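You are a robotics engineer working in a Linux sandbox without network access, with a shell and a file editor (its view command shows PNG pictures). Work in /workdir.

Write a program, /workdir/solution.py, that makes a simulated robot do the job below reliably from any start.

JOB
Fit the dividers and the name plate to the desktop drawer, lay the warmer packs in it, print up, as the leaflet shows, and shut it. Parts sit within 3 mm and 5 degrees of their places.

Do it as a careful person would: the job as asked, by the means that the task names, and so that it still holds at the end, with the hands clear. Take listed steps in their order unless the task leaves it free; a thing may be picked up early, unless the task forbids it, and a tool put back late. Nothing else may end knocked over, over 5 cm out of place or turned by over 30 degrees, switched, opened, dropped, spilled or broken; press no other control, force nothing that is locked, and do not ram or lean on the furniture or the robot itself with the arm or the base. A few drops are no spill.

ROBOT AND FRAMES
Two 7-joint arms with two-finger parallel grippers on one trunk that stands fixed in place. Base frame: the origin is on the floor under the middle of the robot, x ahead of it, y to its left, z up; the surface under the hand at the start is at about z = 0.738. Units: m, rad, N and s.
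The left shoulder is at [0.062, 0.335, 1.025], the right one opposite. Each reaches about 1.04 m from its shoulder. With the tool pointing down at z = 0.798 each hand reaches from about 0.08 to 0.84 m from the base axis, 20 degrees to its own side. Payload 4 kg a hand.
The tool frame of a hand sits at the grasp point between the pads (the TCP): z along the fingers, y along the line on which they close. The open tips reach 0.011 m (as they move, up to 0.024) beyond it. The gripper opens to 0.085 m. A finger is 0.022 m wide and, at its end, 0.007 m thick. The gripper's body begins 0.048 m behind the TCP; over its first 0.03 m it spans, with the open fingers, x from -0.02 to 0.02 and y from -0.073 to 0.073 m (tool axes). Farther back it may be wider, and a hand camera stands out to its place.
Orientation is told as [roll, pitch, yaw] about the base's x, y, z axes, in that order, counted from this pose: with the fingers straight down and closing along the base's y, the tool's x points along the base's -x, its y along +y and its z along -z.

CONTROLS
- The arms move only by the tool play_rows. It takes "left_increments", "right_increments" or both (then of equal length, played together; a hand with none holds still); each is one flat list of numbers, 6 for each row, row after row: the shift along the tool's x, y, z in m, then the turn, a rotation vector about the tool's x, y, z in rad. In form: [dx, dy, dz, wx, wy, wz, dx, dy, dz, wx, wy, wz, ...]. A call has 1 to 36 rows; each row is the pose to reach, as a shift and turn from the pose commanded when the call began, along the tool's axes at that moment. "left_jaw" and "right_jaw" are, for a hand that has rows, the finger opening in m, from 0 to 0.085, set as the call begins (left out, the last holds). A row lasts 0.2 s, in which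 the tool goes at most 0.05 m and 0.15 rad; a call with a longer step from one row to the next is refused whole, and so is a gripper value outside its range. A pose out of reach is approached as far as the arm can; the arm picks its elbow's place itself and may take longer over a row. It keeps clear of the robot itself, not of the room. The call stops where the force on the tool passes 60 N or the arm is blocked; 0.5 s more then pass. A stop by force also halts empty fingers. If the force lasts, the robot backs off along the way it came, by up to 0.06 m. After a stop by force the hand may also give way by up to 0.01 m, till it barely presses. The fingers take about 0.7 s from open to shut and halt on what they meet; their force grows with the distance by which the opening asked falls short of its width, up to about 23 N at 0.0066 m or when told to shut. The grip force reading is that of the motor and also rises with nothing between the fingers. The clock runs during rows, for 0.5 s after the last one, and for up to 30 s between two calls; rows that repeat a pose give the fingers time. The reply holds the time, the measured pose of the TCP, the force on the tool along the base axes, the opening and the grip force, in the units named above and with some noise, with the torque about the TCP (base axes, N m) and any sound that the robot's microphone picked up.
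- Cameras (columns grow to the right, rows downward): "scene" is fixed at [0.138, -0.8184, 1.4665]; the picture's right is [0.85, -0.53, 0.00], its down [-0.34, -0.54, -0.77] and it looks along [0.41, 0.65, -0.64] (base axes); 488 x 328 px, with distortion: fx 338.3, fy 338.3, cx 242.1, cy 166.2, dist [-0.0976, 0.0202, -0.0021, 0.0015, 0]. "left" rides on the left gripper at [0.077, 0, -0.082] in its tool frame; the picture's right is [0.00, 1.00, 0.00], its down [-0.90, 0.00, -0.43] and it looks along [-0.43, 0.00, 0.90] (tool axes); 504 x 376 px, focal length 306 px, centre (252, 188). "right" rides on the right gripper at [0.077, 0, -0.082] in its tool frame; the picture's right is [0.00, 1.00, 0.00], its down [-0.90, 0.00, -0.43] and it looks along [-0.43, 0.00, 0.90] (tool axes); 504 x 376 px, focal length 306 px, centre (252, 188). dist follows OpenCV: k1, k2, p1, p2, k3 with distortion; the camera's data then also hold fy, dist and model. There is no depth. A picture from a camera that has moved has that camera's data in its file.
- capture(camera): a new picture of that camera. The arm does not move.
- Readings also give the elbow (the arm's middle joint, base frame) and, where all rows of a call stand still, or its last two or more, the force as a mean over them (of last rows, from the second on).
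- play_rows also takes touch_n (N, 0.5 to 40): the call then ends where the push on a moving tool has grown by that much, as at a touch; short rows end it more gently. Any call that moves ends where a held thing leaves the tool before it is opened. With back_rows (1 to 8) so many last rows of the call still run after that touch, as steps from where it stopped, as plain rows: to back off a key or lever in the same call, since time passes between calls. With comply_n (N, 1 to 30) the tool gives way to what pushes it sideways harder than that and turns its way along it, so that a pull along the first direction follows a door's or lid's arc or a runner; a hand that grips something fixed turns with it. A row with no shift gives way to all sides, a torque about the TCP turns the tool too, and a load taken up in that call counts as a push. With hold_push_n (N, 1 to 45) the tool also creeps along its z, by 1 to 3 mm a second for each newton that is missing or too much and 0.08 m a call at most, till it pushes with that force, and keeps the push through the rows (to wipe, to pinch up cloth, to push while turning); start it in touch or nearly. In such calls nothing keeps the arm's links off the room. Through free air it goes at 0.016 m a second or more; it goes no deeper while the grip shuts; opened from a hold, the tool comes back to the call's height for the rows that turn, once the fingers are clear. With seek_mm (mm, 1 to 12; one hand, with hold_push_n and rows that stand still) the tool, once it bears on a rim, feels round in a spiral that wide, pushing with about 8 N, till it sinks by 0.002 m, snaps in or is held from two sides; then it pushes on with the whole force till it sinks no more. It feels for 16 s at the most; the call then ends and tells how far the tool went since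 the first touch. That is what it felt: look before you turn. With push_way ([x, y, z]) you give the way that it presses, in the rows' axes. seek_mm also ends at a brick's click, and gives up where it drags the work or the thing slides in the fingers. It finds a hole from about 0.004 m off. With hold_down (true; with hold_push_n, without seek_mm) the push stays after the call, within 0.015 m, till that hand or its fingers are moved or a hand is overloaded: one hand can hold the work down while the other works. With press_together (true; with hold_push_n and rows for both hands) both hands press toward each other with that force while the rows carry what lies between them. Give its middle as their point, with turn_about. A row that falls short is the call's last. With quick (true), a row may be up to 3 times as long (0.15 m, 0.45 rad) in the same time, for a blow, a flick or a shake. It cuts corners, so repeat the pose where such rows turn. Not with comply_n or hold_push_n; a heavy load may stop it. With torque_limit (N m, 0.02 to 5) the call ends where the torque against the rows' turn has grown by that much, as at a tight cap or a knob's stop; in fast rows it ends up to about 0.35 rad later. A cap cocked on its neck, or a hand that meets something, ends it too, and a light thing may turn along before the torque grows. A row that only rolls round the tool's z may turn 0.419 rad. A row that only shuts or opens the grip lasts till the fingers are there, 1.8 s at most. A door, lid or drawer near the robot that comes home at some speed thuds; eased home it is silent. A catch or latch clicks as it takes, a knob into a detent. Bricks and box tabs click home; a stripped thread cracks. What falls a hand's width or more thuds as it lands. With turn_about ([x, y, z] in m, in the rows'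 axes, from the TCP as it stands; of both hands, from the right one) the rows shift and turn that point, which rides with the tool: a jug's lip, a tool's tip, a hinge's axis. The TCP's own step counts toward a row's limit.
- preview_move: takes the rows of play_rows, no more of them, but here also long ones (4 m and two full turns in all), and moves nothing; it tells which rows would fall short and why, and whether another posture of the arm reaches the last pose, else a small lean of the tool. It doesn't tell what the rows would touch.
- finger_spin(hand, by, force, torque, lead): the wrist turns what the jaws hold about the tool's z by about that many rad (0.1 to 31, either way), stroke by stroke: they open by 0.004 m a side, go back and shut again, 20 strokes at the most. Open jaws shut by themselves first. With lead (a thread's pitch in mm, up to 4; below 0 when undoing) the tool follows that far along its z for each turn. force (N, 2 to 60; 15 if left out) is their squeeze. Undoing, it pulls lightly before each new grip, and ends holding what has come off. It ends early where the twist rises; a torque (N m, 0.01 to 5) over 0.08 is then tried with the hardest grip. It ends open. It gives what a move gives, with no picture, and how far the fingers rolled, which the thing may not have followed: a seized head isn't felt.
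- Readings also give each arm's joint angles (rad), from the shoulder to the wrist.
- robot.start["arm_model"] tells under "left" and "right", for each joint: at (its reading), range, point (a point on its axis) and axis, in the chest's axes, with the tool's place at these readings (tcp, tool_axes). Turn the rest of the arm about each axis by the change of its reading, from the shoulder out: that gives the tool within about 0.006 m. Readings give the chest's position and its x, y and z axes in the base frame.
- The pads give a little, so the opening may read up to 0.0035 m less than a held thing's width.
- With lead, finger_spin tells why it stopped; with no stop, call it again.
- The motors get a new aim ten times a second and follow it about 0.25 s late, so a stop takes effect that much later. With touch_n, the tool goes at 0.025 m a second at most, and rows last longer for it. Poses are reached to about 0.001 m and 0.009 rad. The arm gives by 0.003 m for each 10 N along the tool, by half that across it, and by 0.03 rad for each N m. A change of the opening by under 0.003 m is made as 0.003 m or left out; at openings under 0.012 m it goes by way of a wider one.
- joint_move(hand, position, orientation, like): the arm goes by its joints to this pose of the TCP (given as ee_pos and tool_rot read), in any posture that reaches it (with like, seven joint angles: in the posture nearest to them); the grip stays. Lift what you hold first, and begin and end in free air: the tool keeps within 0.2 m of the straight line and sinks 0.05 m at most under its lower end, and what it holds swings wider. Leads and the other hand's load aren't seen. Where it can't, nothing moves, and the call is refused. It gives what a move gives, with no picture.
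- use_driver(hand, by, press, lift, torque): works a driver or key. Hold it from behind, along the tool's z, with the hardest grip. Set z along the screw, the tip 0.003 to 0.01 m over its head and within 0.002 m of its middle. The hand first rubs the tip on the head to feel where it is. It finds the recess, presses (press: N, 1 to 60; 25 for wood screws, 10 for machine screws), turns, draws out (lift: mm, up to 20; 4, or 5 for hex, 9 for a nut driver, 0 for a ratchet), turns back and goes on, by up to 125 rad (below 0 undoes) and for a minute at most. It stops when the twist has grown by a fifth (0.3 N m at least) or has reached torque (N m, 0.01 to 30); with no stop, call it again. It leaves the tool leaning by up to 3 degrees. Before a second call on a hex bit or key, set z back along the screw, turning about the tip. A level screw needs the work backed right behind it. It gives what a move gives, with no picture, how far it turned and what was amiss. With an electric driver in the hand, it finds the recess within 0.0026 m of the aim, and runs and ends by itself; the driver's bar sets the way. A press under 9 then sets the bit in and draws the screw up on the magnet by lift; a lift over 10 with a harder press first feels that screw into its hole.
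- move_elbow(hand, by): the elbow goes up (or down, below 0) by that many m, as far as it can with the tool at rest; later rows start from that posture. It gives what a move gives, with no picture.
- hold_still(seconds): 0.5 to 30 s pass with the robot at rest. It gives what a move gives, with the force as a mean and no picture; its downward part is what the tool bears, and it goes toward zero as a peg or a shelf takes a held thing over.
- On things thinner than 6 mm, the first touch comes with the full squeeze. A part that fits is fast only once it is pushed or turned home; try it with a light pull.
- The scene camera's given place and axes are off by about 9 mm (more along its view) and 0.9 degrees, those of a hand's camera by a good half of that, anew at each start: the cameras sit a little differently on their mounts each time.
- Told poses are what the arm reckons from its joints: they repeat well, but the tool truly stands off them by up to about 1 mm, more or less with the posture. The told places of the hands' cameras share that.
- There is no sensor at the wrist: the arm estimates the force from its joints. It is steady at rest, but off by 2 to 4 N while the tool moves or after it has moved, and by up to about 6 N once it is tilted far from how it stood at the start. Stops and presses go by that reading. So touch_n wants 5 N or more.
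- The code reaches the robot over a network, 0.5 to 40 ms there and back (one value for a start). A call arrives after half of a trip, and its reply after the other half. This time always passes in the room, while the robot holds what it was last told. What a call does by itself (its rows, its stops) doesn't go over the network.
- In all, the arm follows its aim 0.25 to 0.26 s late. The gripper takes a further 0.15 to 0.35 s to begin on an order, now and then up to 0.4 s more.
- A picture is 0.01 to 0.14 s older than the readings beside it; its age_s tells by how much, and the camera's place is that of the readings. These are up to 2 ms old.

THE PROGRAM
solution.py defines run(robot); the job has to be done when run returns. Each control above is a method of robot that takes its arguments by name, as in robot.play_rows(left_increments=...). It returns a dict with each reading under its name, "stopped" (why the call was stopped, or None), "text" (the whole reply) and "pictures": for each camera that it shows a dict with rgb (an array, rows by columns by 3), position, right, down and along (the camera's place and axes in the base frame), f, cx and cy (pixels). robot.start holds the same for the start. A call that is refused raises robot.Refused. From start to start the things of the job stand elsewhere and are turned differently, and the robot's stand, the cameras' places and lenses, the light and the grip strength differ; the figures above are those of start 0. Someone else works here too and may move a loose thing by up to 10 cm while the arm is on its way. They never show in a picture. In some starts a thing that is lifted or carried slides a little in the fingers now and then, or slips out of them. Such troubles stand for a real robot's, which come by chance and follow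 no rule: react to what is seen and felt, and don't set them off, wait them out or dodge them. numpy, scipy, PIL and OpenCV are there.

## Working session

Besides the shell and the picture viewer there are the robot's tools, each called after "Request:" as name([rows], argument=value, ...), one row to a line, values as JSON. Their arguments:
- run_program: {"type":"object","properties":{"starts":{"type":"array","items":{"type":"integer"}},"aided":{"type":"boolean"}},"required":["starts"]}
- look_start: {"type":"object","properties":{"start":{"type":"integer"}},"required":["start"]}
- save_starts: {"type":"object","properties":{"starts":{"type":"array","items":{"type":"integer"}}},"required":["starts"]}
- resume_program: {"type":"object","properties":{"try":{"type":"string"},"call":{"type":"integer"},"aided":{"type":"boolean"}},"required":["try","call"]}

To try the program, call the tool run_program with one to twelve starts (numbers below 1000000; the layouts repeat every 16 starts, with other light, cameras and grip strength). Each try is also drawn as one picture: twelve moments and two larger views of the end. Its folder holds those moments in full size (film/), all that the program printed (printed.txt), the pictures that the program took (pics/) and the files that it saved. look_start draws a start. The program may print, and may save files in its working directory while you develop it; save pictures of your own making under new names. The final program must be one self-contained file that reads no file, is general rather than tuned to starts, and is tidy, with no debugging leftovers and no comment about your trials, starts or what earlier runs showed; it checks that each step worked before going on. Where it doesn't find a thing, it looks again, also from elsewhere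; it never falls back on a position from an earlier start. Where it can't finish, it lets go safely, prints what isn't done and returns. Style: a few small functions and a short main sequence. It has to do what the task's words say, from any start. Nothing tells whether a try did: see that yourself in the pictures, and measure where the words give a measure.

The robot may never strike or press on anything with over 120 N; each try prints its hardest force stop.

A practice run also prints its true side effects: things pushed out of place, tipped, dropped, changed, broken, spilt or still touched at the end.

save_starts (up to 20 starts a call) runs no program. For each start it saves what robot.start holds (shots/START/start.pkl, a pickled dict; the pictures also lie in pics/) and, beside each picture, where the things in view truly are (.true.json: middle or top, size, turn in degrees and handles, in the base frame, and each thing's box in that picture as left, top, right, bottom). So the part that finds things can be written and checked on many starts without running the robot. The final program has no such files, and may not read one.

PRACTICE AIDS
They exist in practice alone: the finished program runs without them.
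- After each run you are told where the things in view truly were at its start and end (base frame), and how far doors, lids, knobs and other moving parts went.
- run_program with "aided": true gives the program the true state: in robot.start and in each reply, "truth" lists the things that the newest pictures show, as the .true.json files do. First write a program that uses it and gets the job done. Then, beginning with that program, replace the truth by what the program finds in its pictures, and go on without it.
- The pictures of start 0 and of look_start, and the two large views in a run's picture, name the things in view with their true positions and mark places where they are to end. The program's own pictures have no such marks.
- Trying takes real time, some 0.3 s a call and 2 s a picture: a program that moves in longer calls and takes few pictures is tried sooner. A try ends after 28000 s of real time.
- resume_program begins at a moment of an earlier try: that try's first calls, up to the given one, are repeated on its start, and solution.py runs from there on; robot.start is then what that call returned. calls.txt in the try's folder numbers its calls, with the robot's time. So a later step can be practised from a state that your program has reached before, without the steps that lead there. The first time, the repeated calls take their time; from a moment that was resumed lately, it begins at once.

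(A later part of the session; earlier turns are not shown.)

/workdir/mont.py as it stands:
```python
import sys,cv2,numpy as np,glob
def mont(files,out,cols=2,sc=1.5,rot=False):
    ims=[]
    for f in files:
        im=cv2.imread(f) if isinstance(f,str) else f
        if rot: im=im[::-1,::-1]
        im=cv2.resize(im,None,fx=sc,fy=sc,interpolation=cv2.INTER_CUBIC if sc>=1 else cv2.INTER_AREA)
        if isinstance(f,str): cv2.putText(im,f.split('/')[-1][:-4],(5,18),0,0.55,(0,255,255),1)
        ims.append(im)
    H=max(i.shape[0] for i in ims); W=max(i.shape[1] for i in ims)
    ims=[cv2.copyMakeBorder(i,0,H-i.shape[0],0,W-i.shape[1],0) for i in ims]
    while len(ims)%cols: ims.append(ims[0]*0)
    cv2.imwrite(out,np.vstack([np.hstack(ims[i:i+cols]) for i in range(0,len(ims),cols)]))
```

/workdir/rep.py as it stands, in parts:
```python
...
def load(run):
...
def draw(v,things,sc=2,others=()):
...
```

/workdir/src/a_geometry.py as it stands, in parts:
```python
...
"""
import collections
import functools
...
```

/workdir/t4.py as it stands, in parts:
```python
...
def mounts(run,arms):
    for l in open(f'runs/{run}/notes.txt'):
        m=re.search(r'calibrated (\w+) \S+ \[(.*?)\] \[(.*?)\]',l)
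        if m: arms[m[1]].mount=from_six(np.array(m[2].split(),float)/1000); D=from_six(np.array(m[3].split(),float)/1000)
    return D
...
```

```bash
cd /workdir && cat src/e_parts.py src/f_packs.py src/z_main.py src/dev.py; cat ev.py; cat ed.py
```

```text
# ---------------------------------------------------------------- taking things

Grasp = collections.namedtuple("Grasp", "cost hold pick seat opening")

# Where the fingertips may go, in a thing's frame; the fingers close along its y.
GRIPS = {LONG: [(0, 0, -0.003)], SHORT: [(0.021, 0, -0.003), (-0.021, 0, -0.003)], PLATE: [(0, 0, 0.0125)],
         PACK: [(x, 0, -0.004) for x in span(0.02, 0.01)]}


def twist(arm, tool):
    """How far the wrist is from the middle of its range."""
    way = tool[:3, 3] - arm.shoulder
    return abs(wrap(yaw_and_lean(tool)[0] - PI - np.arctan2(way[1], way[0])))


def plan_grasp(arm, thing, seats, obstacles):
    """Chooses how to hold a thing so that the arm reaches both it and one of the seats, leaning as little as can be.

    The grasp tells the tool's pose in the thing's frame (hold) and its pose for picking. None if there is no room.
    """
    width, grasps = 2 * thing.shape.half[1], []
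    for point, flip, pitch in itertools.product(GRIPS[thing.shape], (0, PI), span(0.6, 0.05)):
        hold = (shift(*point) @ shift(z=0.011 * abs(np.sin(pitch))) @ turn(y=pitch) @ turn(z=flip) @ DOWN
                @ shift(z=-tip_reach(width)))
        for lean in np.arange(0, 0.3, 0.04):
            pick = arm.leant(thing.pose @ hold, apply(thing.pose, point), lean)
            if arm.reaches(pick) and arm.reaches(shift(z=0.08) @ pick):
                cost = abs(pitch) + 4 * lean + 20 * abs(point[0]) + between(hold, np.eye(4))[0, 3]
                grasps += [Grasp(cost + max(1.2, twist(arm, pick), twist(arm, seat @ hold)) - 10 * gap, hold, pick, seat, width + gap)
                           for seat in seats if arm.reaches(seat @ hold) and arm.reaches(shift(z=0.08) @ seat @ hold)
                           for gap in (0.014, 0.008, 0.003)]
                break
    return next((grasp for grasp in sorted(grasps, key=lambda grasp: grasp.cost)
                 if not inside(apply(grasp.pick, hand_points(grasp.opening)), obstacles)), None)


def apart(a, b, shape):
    """How far the ends of a shape are from each other in two poses."""
    ends = shape.half * [[1, 0, 0], [-1, 0, 0]]
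    return np.linalg.norm(apply(a, ends) - apply(b, ends), axis=1).max()


class NoRoom(Trouble):
    """The fingers cannot get at a thing."""


def take(bench, arm, thing, seats, locate):
    """Comes down on the thing, measuring it anew on the way, then grips and lifts it. Gives the grasp."""
    low = False
    for _ in range(8):
        grasp, before = plan_grasp(arm, thing, seats, bench.obstacles()), thing.pose
        if grasp is None:
            raise NoRoom(f"the fingers cannot get at the {thing.name}")
        depth = thing.shape.half[2] - GRIPS[thing.shape][0][2]
        hover = grasp.pick @ shift(z=-depth - (0.012 if low else 0.052))
        arm.travel(hover, 0 if low else bench.height(0.1), jaw=grasp.opening if low else grasp.opening + 0.01)
        locate(bench, arm, thing)
        note("located", thing.name, between(before, thing.pose), yaw_and_lean(grasp.pick)[1].round(2), grasp.opening)
        steady = apart(before, thing.pose, thing.shape) < (0.004 if low else 0.015)
        if steady and low:
            break
        low = steady
    else:
        raise Trouble(f"the views of the {thing.name} do not agree")
    pick, width = thing.pose @ between(before, grasp.pick), 2 * thing.shape.half[1]
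    arm.move(pick @ shift(z=-depth - 0.006), 0.05)
    arm.approach(pick)
    opening = arm.grip(width - 0.007)
    note("grip", opening, arm.read("grasp_force"), arm.read("ft_force"))
    if not max(width - 0.004, 0.0012) < opening < width + 0.003:
        raise Trouble(f"the {thing.name} is not in the fingers")
    arm.taken_from = pick
    arm.slide(shift(z=0.025) @ pick)
    return grasp


def both_ways(bench, seat):
    return [bench.drawer.pose @ seat.pose @ turn(z=swap) for swap in (0, PI)]


# ---------------------------------------------------------------- dividers and name plate

def find_parts(bench):
    arm, tray = bench.left, Thing("tray", FULL_TRAY, None)
    for x, y in ((0.08, 0.35), (0.0, 0.45), (0.2, 0.4)):
        tray.pose = bench.drawer.pose @ shift(x, y, TABLE_Z)
        view = bench.view_drawer(arm, (x - 0.02, y, 0), 0.48)
        share = search(tray, [view], (0.2, 0.15, 0, 0, 0, 0.5), ON_TABLE)
        note("tray", share, tray.pose)
        if share > 0.6:
            bench.tray.pose = at_height(tray.pose, bench.height(TABLE_Z))
            bench.waiting = [Thing(stand.name, stand.shape, bench.tray.pose @ stand.pose) for stand in STANDS]
            return
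    raise Trouble("the divider tray is not to be seen")


def locate_in_stand(bench, arm, part, along=0.0):
    share = search(part, [arm.look()], (along, 0.006, 0, 0, 0, 0.03), (along,) + IN_STAND[1:], bench.waiting + [bench.tray])
    note("part", share)
    part.pose = level(part.pose)
    if share < 0.6:
        raise Trouble(f"the {part.name} is not in its stand")


def watch(bench, arm, seat):
    """Sets the arm's camera where it sees the seat from the front and from its own side."""
    distance, yaw = (0.3, 0.6) if seat.shape is PLATE else (0.39, 1.05)
    point = apply(bench.drawer.pose @ seat.pose, (0, 0, 0.03))
    arm.travel(arm.viewpoint(point, distance, heading(bench.drawer.pose) - arm.sign * yaw, 0.85), bench.height(0.2), jaw=WIDE)


class Watcher:
    """The camera of an arm at rest, with its place made to agree with the drawer's pose as the other arm sees it."""

    def __init__(self, bench, arm, part):
        self.first, seen = arm.look(), Thing("drawer", bench.drawer.shape, bench.drawer.pose)
        share = fit(seen, [self.first], (0.002, 0.002, 0.002, 0.003, 0.003, 0.004), bench.contents() + [part])
        note("side", share, between(bench.drawer.pose, seen.pose))
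        self.correction = bench.drawer.pose @ np.linalg.inv(seen.pose)
        self.first.told = self.correction @ self.first.told

    def look(self):
        view = self.first.arm.look()
        view.told = self.correction @ view.told
        return view


def insert(bench, arm, part, seat, hold):
    """Lowers the held part into its guides. If an end catches, which tilts the part, it lifts it and aims anew."""
    entry, checked, released = (0.021, 0.0165, 0.0165) if part.shape is PLATE else (0.034, 0.02, -0.001)
    along = 0.0
    for across in (0, 0, 0.0012, -0.0012, 0.002, -0.002):
        arm.move(bench.drawer.pose @ shift(z=entry + 0.028) @ seat @ hold, 0.08)
        part.pose = p0 = arm.pose @ np.linalg.inv(hold)
        own = arm.look()
        measure_drawer(bench, [own], [part])
        things, watcher = [bench.drawer] + bench.contents(), Watcher(bench, bench.other(arm), part)
        share = search(part, [own, watcher.first], (0.01, 0, 0.01, 0, 0.15, 0), IN_HAND, things)
        note("in hand", share, between(p0, part.pose))
        hold, goal = between(part.pose, arm.pose), bench.drawer.pose @ seat
        arm.slide(goal @ shift(along, across, entry + 0.004) @ hold, 0.025, touch_n=10)
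        arm.slide(goal @ shift(along, across, checked) @ hold, 0.015, touch_n=10)
        part.pose = meant = goal @ shift(along, across, checked)
        share = search(part, [watcher.look()], (0, 0, 0.012, 0, 0.2, 0), (0.0005, 0.0005, 0.005, 0, 0.05, 0), things)
        slip = to_six(between(meant, part.pose))
        note("entered", share, between(meant, part.pose), between(meant, arm.pose @ np.linalg.inv(hold)), arm.read("ft_force"))
        if slip[2] + abs(slip[4]) * part.shape.half[0] < 0.001 + 0.3 * (entry - checked) and arm.read("ft_force")[2] < 8:
            arm.slide(shift(z=released - checked) @ at_height(arm.pose, arm.aim[2, 3]), 0.015, touch_n=10)
            note("down", between(goal, arm.pose @ np.linalg.inv(hold)), arm.read("ft_force"))
            return watcher
        note("RETRY insert")
        hold, along = between(part.pose, arm.pose), along + 0.0008 * np.sign(slip[4])
        arm.slide(shift(z=0.02) @ arm.aim)
    raise Trouble(f"the {part.name} does not go into its guides")


def fit_part(bench, seat):
    """Takes the next part from its stand with one hand and seats it, while the other hand's camera watches."""
    slide_drawer(bench, TRAVEL)
    arm, part = bench.left, bench.loose or bench.waiting.pop(0)
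    bench.loose = part
    arm.travel(arm.viewpoint(part.pose[:3, 3], 0.15 + 1.4 * part.shape.half[0], heading(bench.tray.pose) + PI, 0.1),
               bench.height(0.13), jaw=WIDE)
    watch(bench, bench.other(arm), seat)
    locate_in_stand(bench, arm, part, 0.012)
    grasp = take(bench, arm, part, both_ways(bench, seat), locate_in_stand)
    arm.travel(shift(z=0.07) @ grasp.seat @ grasp.hold, (grasp.seat @ grasp.hold)[2, 3] + 0.08, speed=0.12)
    place = between(bench.drawer.pose, grasp.seat)
    watcher = insert(bench, arm, part, place, grasp.hold)
    arm.release(0.015)
    arm.slide(shift(z=0.05) @ arm.aim)
    views = [arm.look(), watcher.look()]
    measure_drawer(bench, views, [Thing(part.name, part.shape, bench.drawer.pose @ place)])
    part.pose = bench.drawer.pose @ place
    share = search(part, views, (0, 0.006, 0.02, 0, 0.1, 0), ANY_WAY, [bench.drawer] + bench.contents())
    note("SEATED", part.name, share, between(bench.drawer.pose @ place, part.pose))
    if share < 0.5 or apart(bench.drawer.pose @ place, part.pose, part.shape) > 0.003:
        raise Trouble(f"the {part.name} does not sit in its place")
    bench.loose = None
    bench.fitted.append(seat)


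def press_home(bench, arm, x, y, z):
    """Presses down on a point of the drawer's frame with shut fingers. Gives how much too high they stay."""
    tool = bench.drawer.pose @ shift(x, y, z + tip_reach(0)) @ turn(z=PI) @ DOWN
    arm.travel(shift(z=0.025) @ tool, bench.height(0.09), jaw=0)
    for push in (8, 25):
        arm.slide(shift(z=-0.0004 * push) @ tool, 0.012, touch_n=push)
        high = arm.pose[2, 3] - tool[2, 3]
        note("press", high, arm.read("ft_force"))
        if high < 0.002:
            break
    arm.slide(shift(z=0.03) @ tool)
    return high


def press_dividers(bench):
    """Fingers that brush a divider can draw it up, so all are pressed down where they cross."""
    for y in GUIDES_Y[::-1]:
        arm = bench.left if apply(bench.drawer.pose, (0, y, 0))[1] > -0.1 else bench.right
        park(bench.other(arm))
        if press_home(bench, arm, 0, y, 0.032) > 0.003:
            raise Trouble("a divider does not go down")


# ---------------------------------------------------------------- packs

def gap(a, b):
    return np.linalg.norm(a.pose[:2, 3] - b.pose[:2, 3])


def seek_pack(bench, name):
    """Looks round for a loose pack of this kind; first for the one that was last handled, if it is not laid yet."""
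    arm = bench.right
    spots = [(0.07, -0.33), (0.1, -0.5), (0.05, -0.15), (0.2, -0.3), (-0.08, -0.35), (0.0, 0.05)]
    if bench.loose:
        x, y = between(bench.drawer.pose, arm.pose)[:2, 3]
        spots = [(x, y), (x + 0.03, y - 0.12)] + spots
    near, seen = Thing("hand", None, arm.pose if bench.loose else shift(2, -0.3)), []
    for x, y in spots:
        view = bench.view_drawer(arm, (x, y, 0), 0.42)
        laid = [thing for thing in bench.contents() if thing.shape is PACK]
        seen += [pack for pack in find_packs(view, bench.height(0.012)) if all(gap(pack, known) > 0.02 for known in laid + seen)]
        wanted = [pack for pack in seen if pack.name == name]
        note("packs", name, len(wanted), len(seen))
        if wanted:
            bench.loose = min(wanted, key=lambda pack: gap(pack, near))
            bench.packs = [pack for pack in seen if pack is not bench.loose]
            return bench.loose
    raise Trouble(f"no {name} is to be seen")


def locate_pack(bench, arm, pack):
    """Measures a pack from close by, and from beside that place if glare hides its print."""
    start, expected = arm.aim, pack.pose
    for aside in (0, 0.05, -0.05):
        if aside:
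            arm.move(shift(z=0.05) @ start)
            arm.move(shift(z=0.05) @ start @ shift(y=aside))
        view, pack.pose = arm.look(), expected
        share = search(pack, [view], (0.015, 0.015, 0.012, 0, 0, 0.15), LYING)
        note("pack share", share)
        if share > 0.7:
            read_print(pack, view)
            if pack.pose[2, 2] > np.cos(0.06):
                pack.pose = level(pack.pose)
            return view
    raise Trouble(f"the {pack.name} is not where it was")


def lay_pack(bench, seat):
    slide_drawer(bench, TRAVEL)
    arm, pack = bench.right, seek_pack(bench, seat.name)
    grasp = take(bench, arm, pack, both_ways(bench, seat), locate_pack)
    place = between(bench.drawer.pose, grasp.seat)
    arm.travel(shift(z=0.062) @ grasp.seat @ grasp.hold, (grasp.seat @ grasp.hold)[2, 3] + 0.07, speed=0.15)
    view, pack.pose = arm.look(), arm.pose @ np.linalg.inv(grasp.hold)
    p0 = pack.pose
    share = search(pack, [view], (0.015, 0, 0.012, 0, 0.4, 0), IN_HAND)
    note("pack in hand", share, between(p0, pack.pose))
    if share < 0.7:
        raise Trouble(f"the {pack.name} is not to be seen in the fingers")
    measure_drawer(bench, [view], [pack])
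    tool = bench.drawer.pose @ place @ between(pack.pose, arm.pose)
    arm.move(shift(z=0.058) @ tool, 0.05)
    arm.slide(tool, 0.025, touch_n=8)
    note("pack down", between(tool, arm.pose), arm.read("ft_force"))
    if arm.pose[2, 3] > tool[2, 3] + 0.012:
        raise Trouble(f"the {pack.name} does not go into its cell")
    note("open", arm.release(0.058), arm.read("ft_force"))
    arm.slide(shift(z=0.018) @ arm.aim, 0.03)
    arm.grip(0.052)
    arm.slide(shift(z=0.05) @ arm.aim, 0.08)
    pack.pose = bench.drawer.pose @ place
    measure_drawer(bench, [locate_pack(bench, arm, pack)], [pack])
    miss = between(bench.drawer.pose @ place, pack.pose)
    note("LAID", pack.name, miss)
    if np.linalg.norm(miss[:2, 3]) > 0.0025 or abs(miss[2, 3]) > 0.005 or abs(miss[0, 0]) < np.cos(0.07):
        raise Trouble(f"the {pack.name} does not lie in its place")
    bench.loose = None
    bench.fitted.append(seat)


# ---------------------------------------------------------------- the job

def get_ready(bench):
    bench.left.unwind()
    bench.right.unwind()
    park(bench.left)
    calibrate_on_drawer(bench, bench.right, [find_drawer(bench)])
    park(bench.right)
    calibrate_on_drawer(bench, bench.left, [])
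    find_parts(bench)


def check_cells(bench):
    bench.drawer.shape, bench.fitted = DIVIDED_DRAWER, []
    park(bench.left)
    look_over(bench, bench.right)


def let_go(bench):
    """Puts back whatever a hand still holds, and lifts the hands clear."""
    for arm in (bench.left, bench.right):
        with contextlib.suppress(Trouble):
            if arm.taken_from is not None:
                arm.slide(shift(z=0.02) @ arm.pose)
                arm.travel(shift(z=0.03) @ arm.taken_from, bench.height(0.12), speed=0.12)
                arm.slide(arm.taken_from, 0.02, touch_n=8)
        if bench.drawer.pose is not None and arm.pose[2, 3] < bench.height(0.12):
            arm.aim = arm.pose
            arm.release(max(arm.read("opening") + 0.003, 0.016))
            arm.slide(arm.pose @ shift(z=-0.03), 0.03, touch_n=25)
            arm.slide(at_height(arm.pose, max(arm.pose[2, 3], bench.height(0.12))), 0.1)


def persist(bench, step, *details):
    """Does a step; after a mishap it lets go and begins the step anew."""
    for tries_left in range(5, -1, -1):
        try:
            return step(bench, *details)
        except Trouble as trouble:
            note("RETRY", step.__name__, trouble)
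            let_go(bench)
            if not tries_left or step is fit_part:
                raise


def run(robot):
    bench = Bench(robot)
    steps = ([("find the drawer and its parts", get_ready)]
             + [(f"fit the {seat.name}", fit_part, seat) for seat in DIVIDER_SEATS]
             + [("measure the cells", check_cells)]
             + [(f"lay a {seat.name}", lay_pack, seat) for seat in PACK_SEATS]
             + [("press the dividers home", press_dividers), ("fit the name plate", fit_part, PLATE_SEAT),
                ("shut the drawer", slide_drawer, 0.0)])
    try:
        while steps:
            persist(bench, *steps[0][1:])
            steps.pop(0)
    except Trouble as trouble:
        print(f"Stopped: {trouble}. Not done: {', '.join(step[0] for step in steps)}.")
        if bench.loose:
            p = between(bench.drawer.pose, bench.left.pose if steps[0][1] is fit_part else bench.right.pose)[:3, 3] * [1, 1, 0]
            arm = bench.left if steps[0][1] is fit_part else bench.right
            park(bench.other(arm))
            for yaw, slant in ((PI, 0), (PI / 2, 0.5), (1.5 * PI, 0.5), (PI, -0.5)):
                bench.view_drawer(arm, p, 0.36, yaw, slant)

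# ---- development wrapper
import pickle as _pk, time as _tm, traceback as _tb, sys as _sys
class _Rec:
    def __init__(s, robot):
        s._r = robot; s.start = robot.start; s.Refused = robot.Refused; s.log = [('start', {}, dict(robot.start), '')]
    def __getattr__(s, n):
        f = getattr(s._r, n)
        def call(**kw):
            r = f(**kw)
            s.log.append((n, kw, dict(r), '>'.join(x.name for x in _tb.extract_stack()[:-1] if x.filename == _sys._getframe().f_code.co_filename)))
            return r
        return call
_run = run
def run(robot):
    global _REC
    _REC = _Rec(robot)
    try: _run(_REC)
    finally: _pk.dump(_REC.log, open('log.pkl', 'wb'))
def note(*a):
    def f(x):
        if isinstance(x, np.ndarray) and x.shape == (4, 4): return '[' + ' '.join('%.1f' % v for v in to_six(x) * 1000) + ']'
        if isinstance(x, np.ndarray): return '(' + ' '.join('%.3g' % v for v in x.ravel()) + ')'
        return '%.4g' % x if isinstance(x, (float, np.floating)) else str(x)
    s = '%d ' % len(_REC.log) + ' '.join(f(x) for x in a)
    open('notes.txt', 'a').write(s + '\n')

_run2 = run
def run(robot):
    try: _run2(robot)
    except Exception as e: note('CRASH', repr(e), '>'.join(x.name for x in _tb.extract_tb(e.__traceback__)), _tb.extract_tb(e.__traceback__)[-1].lineno)
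from t4 import *
import os
def seats():
    return {'long divider':[(0,0,.016,90)],'short divider':[(0,y,.016,0) for y in GUIDES_Y],'name plate':[(-.1163,-.12,.027,90)],
     'foot warmer pack':[(.0485,y,.01,90) for y in (.1355,.045,-.045,-.1355)],'hand warmer pack':[(-.0485,y,.01,90) for y in (.1355,.045,-.045,-.1355)]}
def ev(r,verbose=False):
    log=pickle.load(open(f'runs/{r}/log.pkl','rb')); unit=None; res={}; out=[]
    for i,(n,kw,rp,st) in enumerate(log):
        tx=rp.get('text','')
        if rp.get('stopped') or 'out of reach' in tx or 'sound' in tx:
            ls=[l for l in tx.split('\n') if not re.match(r'(time|left_|right_|chest|stops so|left joints|right joints)',l)]
            out.append('   %d %s: %s'%(i,'>'.join(st.split('>')[-4:-1]),' '.join(ls)[:170]))
        T=rp.get('truth') or []
        if n!='capture': continue
        for t in T:
            if t['name']=='desktop drawer unit': unit=t
        d=[t for t in T if t['name']=='desktop drawer']
        if d and unit:
            d=d[0]; a=np.subtract(unit['centre'],d['handles'][0]); D=shift(*d['centre'])@turn(z=np.arctan2(a[1],a[0]))@shift(.0354,0,-.0111)
            for t in T:
                for s in seats().get(t['name'],[]):
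                    e=apply(np.linalg.inv(D),t['centre'])-s[:3]
                    if np.linalg.norm(e[:2])<0.02: res[t['name'],s]=(e*1000,(t['yaw']-np.degrees(heading(D))-s[3]+90)%180-90,t['tilt'],d['now'])
    worst=max(res.items(),key=lambda kv:np.linalg.norm(kv[1][0])) if res else None
    print(r,'calls',len(log),'placed',len(res),*(['worst',worst[0][0],worst[1][0].round(1),'yaw %.0f tilt %d open %.4f'%(max(abs(v[1]) for v in res.values()),max(v[2] for v in res.values()),max(v[3] for v in res.values()))] if res else []))
    if verbose:
        for k,v in res.items(): print(k,v)
    print(*out[:12],sep='\n',end='\n' if out else '')
    for l in open(f'runs/{r}/notes.txt'):
        if 'CRASH' in l or 'RETRY' in l: print('   ',l.strip()[:200])
    p=open(f'runs/{r}/printed.txt').read().strip()
    if p: print('    P:',p[:300])
if __name__=='__main__':
    pre=sys.argv[1] if len(sys.argv)>1 else sorted(os.listdir('runs'))[-1][:3]
    for r in sorted(os.listdir('runs'),key=lambda r:(r[:3],int(r.split('start')[-1]))):
        if r.startswith(pre): ev(r,len(sys.argv)>2)
def ed(name,*pairs):
    import glob
    p=glob.glob(f'/workdir/src/{name}*.py')[0]; s=open(p).read()
    for a,b in zip(pairs[::2],pairs[1::2]):
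        assert s.count(a)==1,(s.count(a),a)
        s=s.replace(a,b)
    open(p,'w').write(s)
```

```bash
cd /workdir && sed -i 's/^import collections$/import collections\nimport contextlib/' src/a_geometry.py && ls runs | tail -10 && python ev.py 018 && cat t4.py rep.py && cat ex7.py
```

```text
016_start7
017_start7
018_start10
018_start11
018_start12
018_start13
018_start14
018_start15
018_start4
018_start9
018_start4 calls 355 placed 12 worst foot warmer pack [2.5 0.9 0.1] yaw 1 tilt 1 open 0.1999
   354 travel>rise>move: stopped in row 4 (left hand): the held thing left the tool; the commanded pose is now the measured one
    355 RETRY fit_part it slipped out of the fingers
    355 CRASH NameError("name 'contextlib' is not defined") run>run>run>persist>let_go 1079
018_start9 calls 194 placed 5 worst long divider [-0.1  1.1  0.1] yaw 0 tilt 0 open 0.2000
   193 lay_pack>travel>move: stopped in row 15 (right hand): the held thing left the tool; the commanded pose is now the measured one
    194 RETRY lay_pack it slipped out of the fingers
    194 CRASH NameError("name 'contextlib' is not defined") run>run>run>persist>let_go 1079
018_start10 calls 244 placed 7 worst foot warmer pack [-1.6 -0.   1.1] yaw 0 tilt 0 open 0.1943
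    244 RETRY lay_pack the drawer does not go all the way
    244 CRASH NameError("name 'contextlib' is not defined") run>run>run>persist>let_go 1079
018_start11 calls 265 placed 8 worst foot warmer pack [1.5 0.5 0.1] yaw 0 tilt 0 open 0.2000
   264 travel>rise>move: stopped in row 5 (right hand): the held thing left the tool; the commanded pose is now the measured one
    265 RETRY lay_pack it slipped out of the fingers
    265 CRASH NameError("name 'contextlib' is not defined") run>run>run>persist>let_go 1079
018_start12 calls 412 placed 13 worst hand warmer pack [2.1 0.2 0.1] yaw 0 tilt 0 open -0.0000
018_start13 calls 321 placed 10 worst hand warmer pack [1.3 0.8 0.1] yaw 0 tilt 1 open 0.2000
    321 RETRY lay_pack the hand warmer pack is not where it was
    321 CRASH NameError("name 'contextlib' is not defined") run>run>run>persist>let_go 1079
018_start14 calls 136 placed 3 worst long divider [1.1 0.9 0.1] yaw 0 tilt 0 open 0.2000
   135 fit_part>take>slide: stopped in row 5 (left hand): the held thing left the tool; the commanded pose is now the measured one
    136 RETRY fit_part it slipped out of the fingers
    136 CRASH NameError("name 'contextlib' is not defined") run>run>run>persist>let_go 1079
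018_start15 calls 384 placed 13 worst name plate [ 1.  -0.2 43.1] yaw 1 tilt 2 open 0.1999
   376 fit_part>insert>slide: stopped in row 6 (left hand): the force on the tool changed by as much as was asked; the commanded pose now lies on the row's line, as far along as the tool got
   377 fit_part>insert>slide: stopped in row 5 (left hand): the force on the tool changed by as much as was asked; the commanded pose now lies on the row's line, as far along as the tool got
    384 RETRY fit_part the name plate does not sit in its place
    384 CRASH NameError("name 'contextlib' is not defined") run>run>run>persist>let_go 1079
from rep import *
import re,sys
def mounts(run,arms):
    for l in open(f'runs/{run}/notes.txt'):
        m=re.search(r'calibrated (\w+) \S+ \[(.*?)\] \[(.*?)\]',l)
        if m: arms[m[1]].mount=from_six(np.array(m[2].split(),float)/1000); D=from_six(np.array(m[3].split(),float)/1000)
    return D
if __name__=='__main__':
  for r in ('012_start11','012_start9','012_start3'):
    log,arms,V=load(r); D=mounts(r,arms)
    T=[t for t in V[6].truth if 'pack' in t['name']]
    for v in V[6:]:
        t0=time.time(); P=find_packs(v,D[2,3]+0.009); s=''
        for p in P:
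            t=min(T,key=lambda t:np.linalg.norm(t['centre']-p.pose[:3,3]))
            s+=' | %s %5.1f %5.1f %5.1f %4.0f'%('' if t['name']==p.name else 'BAD',*(p.pose[:3,3]-t['centre'])*1000,np.degrees(wrap(heading(p.pose)-np.radians(t['yaw']+90))))
        print(v.call,'%.1f'%(time.time()-t0),len(P),s)
import pickle,glob,time,numpy as np,cv2,types
from mont import mont
np.set_printoptions(suppress=True,linewidth=200,precision=2)
for _f in sorted(glob.glob('/workdir/src/[a-z]_*.py')): exec(compile(open(_f).read(),_f,'exec'))
def load(run):
    log=pickle.load(open(glob.glob(f'/workdir/runs/{run}/log.pkl')[-1],'rb'))
    rob=types.SimpleNamespace(start=log[0][2]); rd=dict(rob.start)
    arms={s:Arm(rob,s,rd) for s in ('left','right')}; views=[]
    for i,(n,kw,r,st) in enumerate(log):
        if n=='capture' and kw['camera']!='scene':
            rob.capture=lambda camera:r
            v=arms[kw['camera']].look(); v.truth=r.get('truth'); v.call=i; v.stack=st; v.tool={s:a.pose for s,a in arms.items()}; views.append(v)
        elif n not in('capture','note'): rd.update(r)
    return log,arms,views
def draw(v,things,sc=2,others=()):
    im=cv2.resize(np.clip(v.rgb[:,:,::-1]*1.15,0,255).astype(np.uint8),None,fx=sc,fy=sc,interpolation=cv2.INTER_CUBIC)
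    for t in things:
        o=[x for x in list(things)+list(others) if x is not t]
        for u in outline(v,t,o)[1]: im[int((u[1]+.5)*sc),int((u[0]+.5)*sc)]=(255,128,0)
        p,f,n,w=match_edges(v,t,o,1.5); uv=v.project(apply(t.pose,p))
        for u,e,ww in zip(uv,np.linalg.norm(uv-f,axis=1),w): cv2.circle(im,(int((u[0]+.5)*sc),int((u[1]+.5)*sc)),1 if sc>1.5 else 0,(0,255,0) if e<1 and ww>0 else (0,0,255),-1)
    cv2.putText(im,f'{v.call} {v.arm.side}',(5,18),0,0.55,(0,255,255),1)
    return im
def six(p): return to_six(p)*1000
def run(robot):
    rd=dict(robot.start); R=Arm.__new__(Arm); R.robot,R.side,R.readings=robot,'right',rd; R.aim=R.pose
    L=Arm.__new__(Arm); L.robot,L.side,L.readings=robot,'left',rd; L.aim=L.pose; L.shoulder=np.array([0.062,0.335,1.025]); L.mount=R.mount=np.eye(4); R.shoulder=L.shoulder*[1,-1,1]
    D=from_six(np.array([567.4,118.9,759,0,0,104])/1000)
    def st(*a):
        T=rd['truth']; d=[t for t in T if t['name']=='desktop drawer'][0]
        note(*a,d['now'],L.read('opening'),L.read('ft_force'),[round(float(np.subtract(t['centre'],d['centre'])@d['axis']*-1000-35.4),1) for t in T if 'pack' in t['name']],rd['text'].split('\n')[-1][:80])
    R.travel(R.viewpoint(apply(D,(-0.1,0,0.03)),0.38,0.5*PI+0.1,1.1),0.9)
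    pitch=0.5
    bar=lambda d,x=0:D@shift(-0.134+x,0,0.018)@turn(y=-pitch)@turn(z=0.5*PI)@DOWN@shift(z=d-tip_reach(0.008))
    L.travel(bar(-0.03),0.88,jaw=0.015)
    L.slide(bar(0.008),0.02,touch_n=6); R.look(); st('in',between(bar(0.008),L.pose))
    L.grip(0); st('grip'); R.look()
    L.slide(bar(0.008,0.165),0.05); st(between(bar(0.008,0.165),L.pose)); R.look()
    for x in (0.175,0.18,0.185,0.19,0.194,0.197,0.199,0.201,0.203):
        L.slide(bar(0.008,x),0.008); st(x)
    L.slide(bar(0.008,0.199),0.008); L.grip(0.015); st('open'); L.slide(bar(-0.03,0.199)); R.look(); st('end')
```

```bash
cd /workdir && tail -40 runs/018*start10/notes.txt; echo; tail -30 runs/018*start15/notes.txt
```

```text
175 pack down [0.6 0.5 -0.8 3.6 -4.3 2.4] (-2.2 1.5 2.3)
176 open 0.0584 (-1 0.6 -0.6)
180 pack share 1
180 measure drawer right (0.842 0.822) [0.0 0.6 0.1 0.0 0.0 -5.9] [0.1 0.6 0.1 0.0 0.0 -5.8]
180 LAID foot warmer pack [0.5 -0.4 1.0 0.0 0.0 7.5]
183 packs foot warmer pack 2 5
186 pack share 1
186 located foot warmer pack [0.0 -0.6 6.2 0.6 0.1 -2.4] (0 0 0) 0.07
188 pack share 1
188 located foot warmer pack [0.2 0.2 -0.1 0.0 -0.0 1.5] (0 0 0) 0.07
191 grip 0.056 (18.9) (-0.2 3.3 -0.6)
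196 pack in hand 1 [0.1 0.4 -1.1 -2.6 -21.0 1.1]
196 measure drawer right (0.86 0.841) [-0.0 -0.3 0.2 0.0 0.0 2.0] [-0.1 -0.3 0.2 0.0 0.0 2.2]
198 pack down [0.1 0.1 -0.4 2.6 -0.0 0.7] (-0.3 3.3 0.5)
199 open 0.0584 (-0.1 3 0)
203 pack share 1
203 measure drawer right (0.887 0.864) [-0.0 0.3 0.2 0.0 0.0 0.6] [-0.0 0.3 0.2 0.0 0.0 0.6]
203 LAID foot warmer pack [-0.5 0.3 0.5 0.0 -0.0 0.5]
206 packs foot warmer pack 1 4
209 pack share 1
209 located foot warmer pack [1.3 0.9 6.2 -0.1 0.1 -3.7] (0 -0 0) 0.07
211 pack share 1
211 located foot warmer pack [0.3 0.1 -0.1 0.0 0.0 -1.2] (0 0 0) 0.07
214 grip 0.056 (19.9) (-1.6 1.1 0.8)
219 pack in hand 1 [-0.8 -0.5 -0.6 3.8 10.8 0.4]
219 measure drawer right (0.73 0.745) [0.9 0.3 0.1 0.0 0.0 -8.2] [-2.7 -0.0 0.2 0.0 0.0 -2.3]
221 pack down [-0.6 0.4 -0.6 -3.1 1.2 -1.3] (-0.3 2 1.8)
222 open 0.0584 (0.3 1.2 1.2)
226 pack share 1
226 measure drawer right (0.682 0.703) [0.8 -0.0 0.2 0.0 0.0 -0.1] [0.8 -0.0 0.3 0.0 0.0 -0.2]
226 LAID foot warmer pack [-1.1 -0.1 0.0 0.0 0.0 2.7]
232 slide 0.001668 0.002066 -3.149
233 slide 0.001879 0.002066 -5.094
234 slide 0.004385 0.002066 -3.805
235 slide 0.004695 0.002066 -4.797
236 slide 0.006927 0.002066 -3.943
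243 measure drawer right (0.92 0.901) [0.3 0.7 -0.8 0.0 0.0 -0.4] [0.3 0.7 -0.8 0.0 0.0 -0.4]
243 opening 0.1945
244 RETRY lay_pack the drawer does not go all the way
244 CRASH NameError("name 'contextlib' is not defined") run>run>run>persist>let_go 1079

322 pack share 1
322 located hand warmer pack [2.7 0.7 4.1 -2.2 1.1 -1.1] (0 -0 0) 0.07
324 pack share 1
324 located hand warmer pack [0.0 -0.0 0.5 0.0 0.0 -0.5] (0 0 0) 0.07
327 grip 0.0561 (16.6) (-0.6 1 1.3)
332 pack in hand 1 [-0.6 -0.3 0.1 3.3 9.8 -0.0]
332 measure drawer right (0.906 0.883) [-0.3 -0.2 -0.3 0.0 0.0 -0.4] [-0.3 -0.2 -0.3 0.0 0.0 -0.4]
334 pack down [0.4 -0.0 -0.6 1.3 -0.8 -3.2] (-1.3 1.6 4.8)
335 open 0.0584 (-1.1 0.8 2.5)
339 pack share 1
339 measure drawer right (0.83 0.811) [-0.0 0.1 0.3 0.0 0.0 0.5] [-0.0 0.1 0.3 0.0 0.0 0.5]
339 LAID hand warmer pack [-0.2 0.2 -0.9 0.0 0.0 3.3]
344 press -0.0008961 (-0.6 -1.3 3)
349 press -0.0008961 (-1.4 -0.3 4.9)
354 press -0.0008961 (-3.5 0.3 1.7)
360 part 1
364 part 1
364 located name plate [0.0 -0.3 -0.2 0.0 0.0 -2.6] (0.1 -0.15 0) 0.017
366 part 1
366 located name plate [0.0 -0.3 -0.1 0.0 0.0 -0.8] (0.1 -0.15 0) 0.017
369 grip 0.0033 (23.1) (-1.4 0.2 -1.6)
375 measure drawer left (0.872 0.849) [-0.9 -0.6 -0.6 0.0 0.0 -2.0] [-0.8 -0.6 -0.6 0.0 0.0 -2.1]
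376 side 0.749 [2.0 0.8 -0.3 1.4 -6.4 1.8]
376 in hand 0.9524 [0.9 -0.2 2.8 14.7 33.0 0.1]
379 entered 0.4774 [-0.0 -0.1 -15.9 0.0 -10.0 0.0] [0.8 1.5 23.9 5.7 11.0 0.6] (0.4 -0.6 1.7)
380 down [0.7 0.7 40.6 -1.2 9.0 -0.3] (0.5 -0.8 2.3)
384 measure drawer left (0.837 0.817) [0.1 0.5 -0.5 0.0 0.0 2.1] [0.1 0.5 -0.5 0.0 0.0 2.1]
384 SEATED name plate 0.6832 [-0.3 2.2 -26.0 4.5 -16.4 -34.6]
384 RETRY fit_part the name plate does not sit in its place
384 CRASH NameError("name 'contextlib' is not defined") run>run>run>persist>let_go 1079
```

```bash
cd /workdir && cat > t20.py <<'E'
from t4 import *
log,arms,V=load('018_start15'); D=mounts('018_start15',arms)
for i in range(370,384):
    n,kw,r,st=log[i]
    if n=='play_rows':
        k=[k for k in kw if 'incr' in k][0]
        print(i,st.split('>')[-4:-1],k,len(kw[k])//6,np.array(kw[k][-6:])*1000,r['left_ee_pos'],r['left_tool_rot'],r['left_ft_force'],r['right_ft_force'],r['time'],r['left_joint angles'])
        if r['stopped']: print(r['text'][-900:])
ims=[draw(v,[],1) for v in V if v.call>=372]
cv2.imwrite('my/a.png',mont(ims,3))
E
python t20.py; cat mont.py
```

```text
370 ['travel', 'rise', 'move'] left_increments 5 [ 10.25   8.89 -76.13  -0.    -0.     0.  ] [0.8066, 0.3449, 0.9051] [0.115, 0.133, -1.824] [-0.2, -2.2, -3.3] [1.4, -1.5, 0.6] 604.7 [0.044, 1.173, 0.161, 0.325, -0.051, 1.501, -1.302]
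371 ['fit_part', 'travel', 'move'] left_increments 28 [-461.09 -241.33  -90.25 -359.51 -179.33 3085.5 ] [0.4476, -0.0423, 0.9063] [0.0, 0.101, 1.328] [-0.7, -1.8, -1.1] [1.0, -1.4, 0.0] 610.8 [0.342, 0.726, -0.658, 1.429, 0.386, 1.068, 0.775]
372 ['fit_part', 'travel', 'move'] left_increments 4 [-0.99  0.19 10.22  0.14 -0.3  -1.35] [0.4464, -0.0424, 0.8955] [0.0, 0.101, 1.328] [-0.2, -2.2, 0.3] [1.0, -1.4, -0.1] 612.1 [0.347, 0.737, -0.651, 1.449, 0.393, 1.04, 0.768]
373 ['fit_part', 'insert', 'move'] left_increments 5 [-2.19 -0.15 20.92  0.14 -0.3  -1.35] [0.4469, -0.0422, 0.8748] [0.001, 0.101, 1.338] [-1.9, -1.0, -1.9] [1.0, -1.5, 0.1] 613.6 [0.344, 0.768, -0.654, 1.473, 0.424, 0.997, 0.738]
376 ['fit_part', 'insert', 'slide'] left_increments 8 [ -4.45   0.39  27.36 -14.72  32.67   2.28] [0.4475, -0.0422, 0.8626] [0.003, 0.12, 1.33] [-0.2, 0.5, 0.8] [1.3, -0.5, -0.1] 616.3 [0.328, 0.787, -0.658, 1.491, 0.426, 0.958, 0.754]
, -0.0422, 0.8626]
left_tool_rot: [0.003, 0.12, 1.33]
left_ft_force: [-0.2, 0.5, 0.8]
left_torque: [-0.15, 0.07, 0.03]
left_opening: 0.0026
left_grasp_force: 23.0
left_joint angles: [0.328, 0.787, -0.658, 1.491, 0.426, 0.958, 0.754]
left_elbow: [0.3411, 0.2411, 1.3251]
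right_ee_pos: [0.3322, -0.0872, 0.9714]
right_tool_rot: [0.0, -0.408, 0.367]
right_ft_force: [1.3, -0.5, -0.1]
right_torque: [0.23, 0.26, 0.02]
right_opening: 0.0851
right_grasp_force: 0.1
right_joint angles: [-0.934, -0.342, -1.461, 2.187, -0.44, 0.625, -3.054]
right_elbow: [-0.0361, -0.2179, 1.419]
left joints allow a turn about the tool's z of: [2.793, -4.887]
chest position: [-0.0001, -0.0, 1.0247]
chest axes: [[1.0, 0.0, 0.0], [0.0, 1.0, 0.0], [0.0, 0.0, 1.0]]
stopped in row 6 (left hand): the force on the tool changed by as much as was asked; the commanded pose now lies on the row's line, as far along as the tool got
377 ['fit_part', 'insert', 'slide'] left_increments 11 [ -4.41   0.87  23.9  -11.52  13.    -1.98] [0.4479, -0.042, 0.8623] [0.009, 0.122, 1.332] [0.4, -0.6, 1.7] [-0.9, 0.3, -0.2] 617.9 [0.326, 0.789, -0.66, 1.489, 0.422, 0.96, 0.759]
9, -0.042, 0.8623]
left_tool_rot: [0.009, 0.122, 1.332]
left_ft_force: [0.4, -0.6, 1.7]
left_torque: [0.05, 0.29, -0.09]
left_opening: 0.0026
left_grasp_force: 23.1
left_joint angles: [0.326, 0.789, -0.66, 1.489, 0.422, 0.96, 0.759]
left_elbow: [0.3419, 0.2419, 1.324]
right_ee_pos: [0.3322, -0.0872, 0.9714]
right_tool_rot: [0.0, -0.408, 0.367]
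right_ft_force: [-0.9, 0.3, -0.2]
right_torque: [0.04, 0.01, -0.07]
right_opening: 0.0851
right_grasp_force: 0.1
right_joint angles: [-0.934, -0.342, -1.461, 2.187, -0.44, 0.625, -3.054]
right_elbow: [-0.0361, -0.2179, 1.419]
left joints allow a turn about the tool's z of: [2.793, -4.887]
chest position: [-0.0001, -0.0, 1.0247]
chest axes: [[1.0, 0.0, 0.0], [0.0, 1.0, 0.0], [0.0, 0.0, 1.0]]
stopped in row 5 (left hand): the force on the tool changed by as much as was asked; the commanded pose now lies on the row's line, as far along as the tool got
379 ['fit_part', 'insert', 'slide'] left_increments 1 [-0. -0. -0.  0. -0. -0.] [0.4474, -0.0417, 0.8625] [0.016, 0.124, 1.332] [0.5, -0.8, 2.3] [-1.0, 0.3, -0.1] 618.9 [0.323, 0.792, -0.661, 1.482, 0.417, 0.969, 0.763]
380 ['fit_part', 'release', 'grip'] left_increments 3 [-0. -0. -0. -0. -0. -0.] [0.4474, -0.0417, 0.8613] [0.016, 0.124, 1.332] [0.5, -1.2, -0.9] [-0.9, 0.2, -0.2] 620.4 [0.323, 0.794, -0.661, 1.484, 0.419, 0.965, 0.763]
381 ['persist', 'fit_part', 'slide'] left_increments 8 [  6.08   0.45 -49.63   0.    -0.    -0.  ] [0.4471, -0.0413, 0.9113] [0.016, 0.124, 1.332] [-1.0, -0.3, -2.5] [-0.9, 0.3, -0.1] 622.5 [0.311, 0.731, -0.693, 1.422, 0.377, 1.082, 0.787]
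import sys,cv2,numpy as np,glob
def mont(files,out,cols=2,sc=1.5,rot=False):
    ims=[]
    for f in files:
        im=cv2.imread(f) if isinstance(f,str) else f
        if rot: im=im[::-1,::-1]
        im=cv2.resize(im,None,fx=sc,fy=sc,interpolation=cv2.INTER_CUBIC if sc>=1 else cv2.INTER_AREA)
        if isinstance(f,str): cv2.putText(im,f.split('/')[-1][:-4],(5,18),0,0.55,(0,255,255),1)
        ims.append(im)
    H=max(i.shape[0] for i in ims); W=max(i.shape[1] for i in ims)
    ims=[cv2.copyMakeBorder(i,0,H-i.shape[0],0,W-i.shape[1],0) for i in ims]
    while len(ims)%cols: ims.append(ims[0]*0)
    cv2.imwrite(out,np.vstack([np.hstack(ims[i:i+cols]) for i in range(0,len(ims),cols)]))Traceback (most recent call last):
  File "/workdir/t20.py", line 10, in <module>
    cv2.imwrite('my/a.png',mont(ims,3))
                           ~~~~^^^^^^^
  File "/workdir/mont.py", line 13, in mont
    cv2.imwrite(out,np.vstack([np.hstack(ims[i:i+cols]) for i in range(0,len(ims),cols)]))
    ~~~~~~~~~~~^^^^^^^^^^^^^^^^^^^^^^^^^^^^^^^^^^^^^^^^^^^^^^^^^^^^^^^^^^^^^^^^^^^^^^^^^^^
cv2.error: OpenCV(4.12.0) :-1: error: (-5:Bad argument) in function 'imwrite'
> Overload resolution failed:
>  - Expected 'filename' to be a str or path-like object
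>  - Expected 'filename' to be a str or path-like object
```

View /workdir/my/a.png

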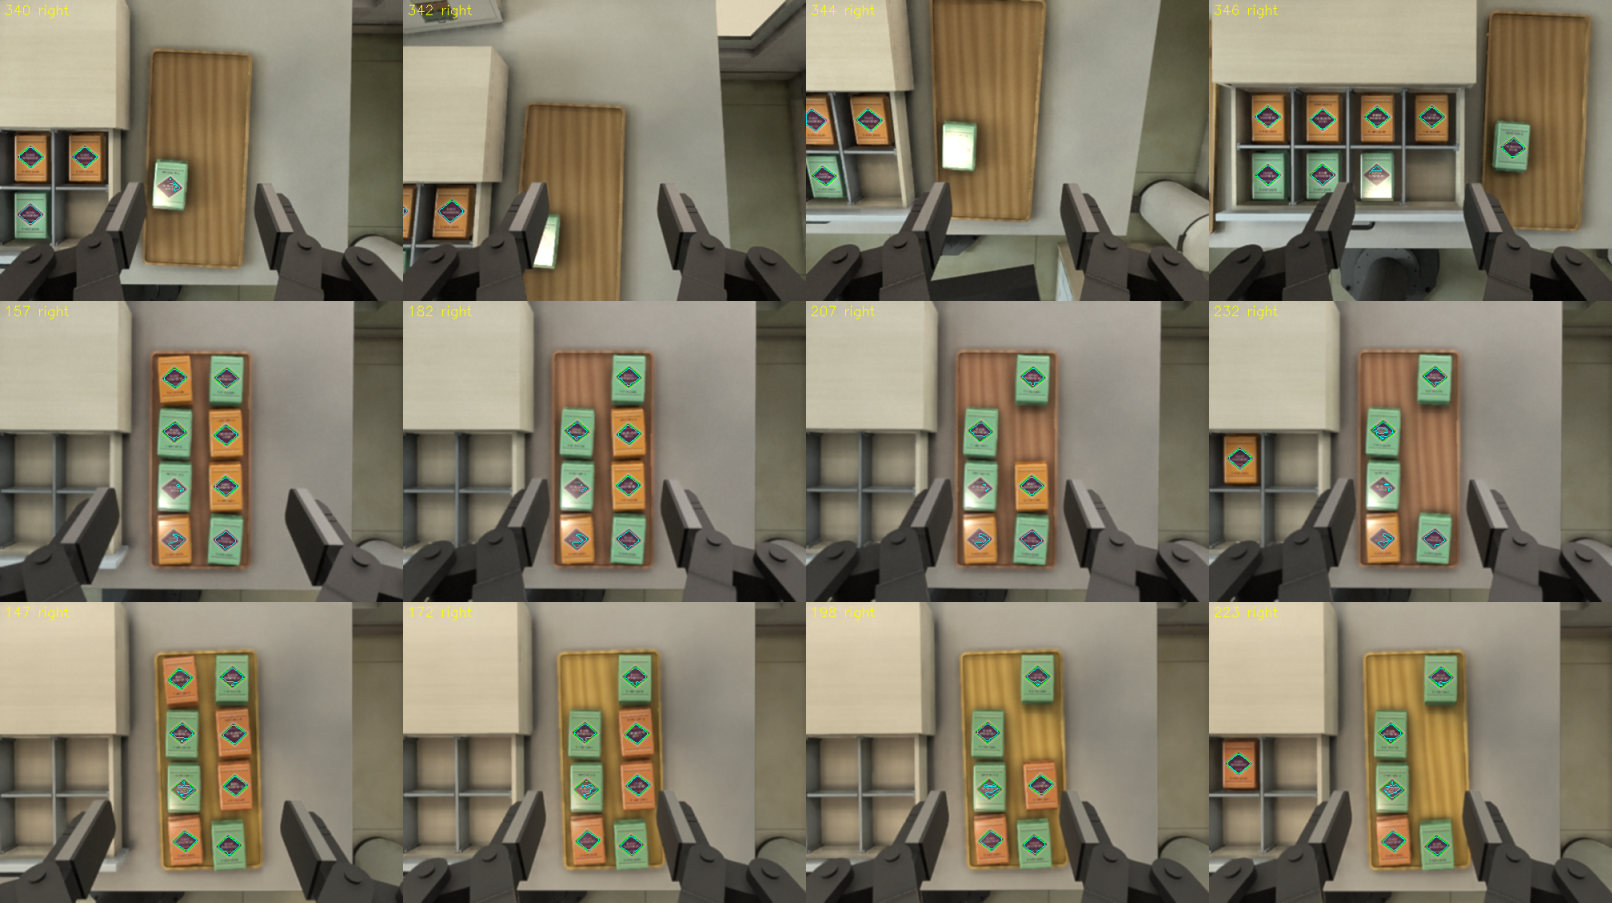

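```bash
cd /workdir && cat > t20.py <<'E'
from t4 import *
log,arms,V=load('018_start15'); D=mounts('018_start15',arms)
ims=[draw(v,[],1) for v in V if v.call>=372]
fs=sorted(glob.glob('runs/018_start15/film/*'))
print(fs)
mont(ims+[cv2.resize(cv2.imread(fs[-1]),(504,376))],'my/b1.png',3,1)
E
python t20.py; ls runs/018_start15
```

```text
['runs/018_start15/film/00_0s.png', 'runs/018_start15/film/01_25s.png', 'runs/018_start15/film/02_56s.png', 'runs/018_start15/film/03_92s.png', 'runs/018_start15/film/04_120s.png', 'runs/018_start15/film/05_152s.png', 'runs/018_start15/film/06_190s.png', 'runs/018_start15/film/07_239s.png', 'runs/018_start15/film/08_300s.png', 'runs/018_start15/film/09_413s.png', 'runs/018_start15/film/10_512s.png', 'runs/018_start15/film/11_623s.png']
calls.txt
film
film.png
log.pkl
notes.txt
pics
printed.txt
solution.py
```

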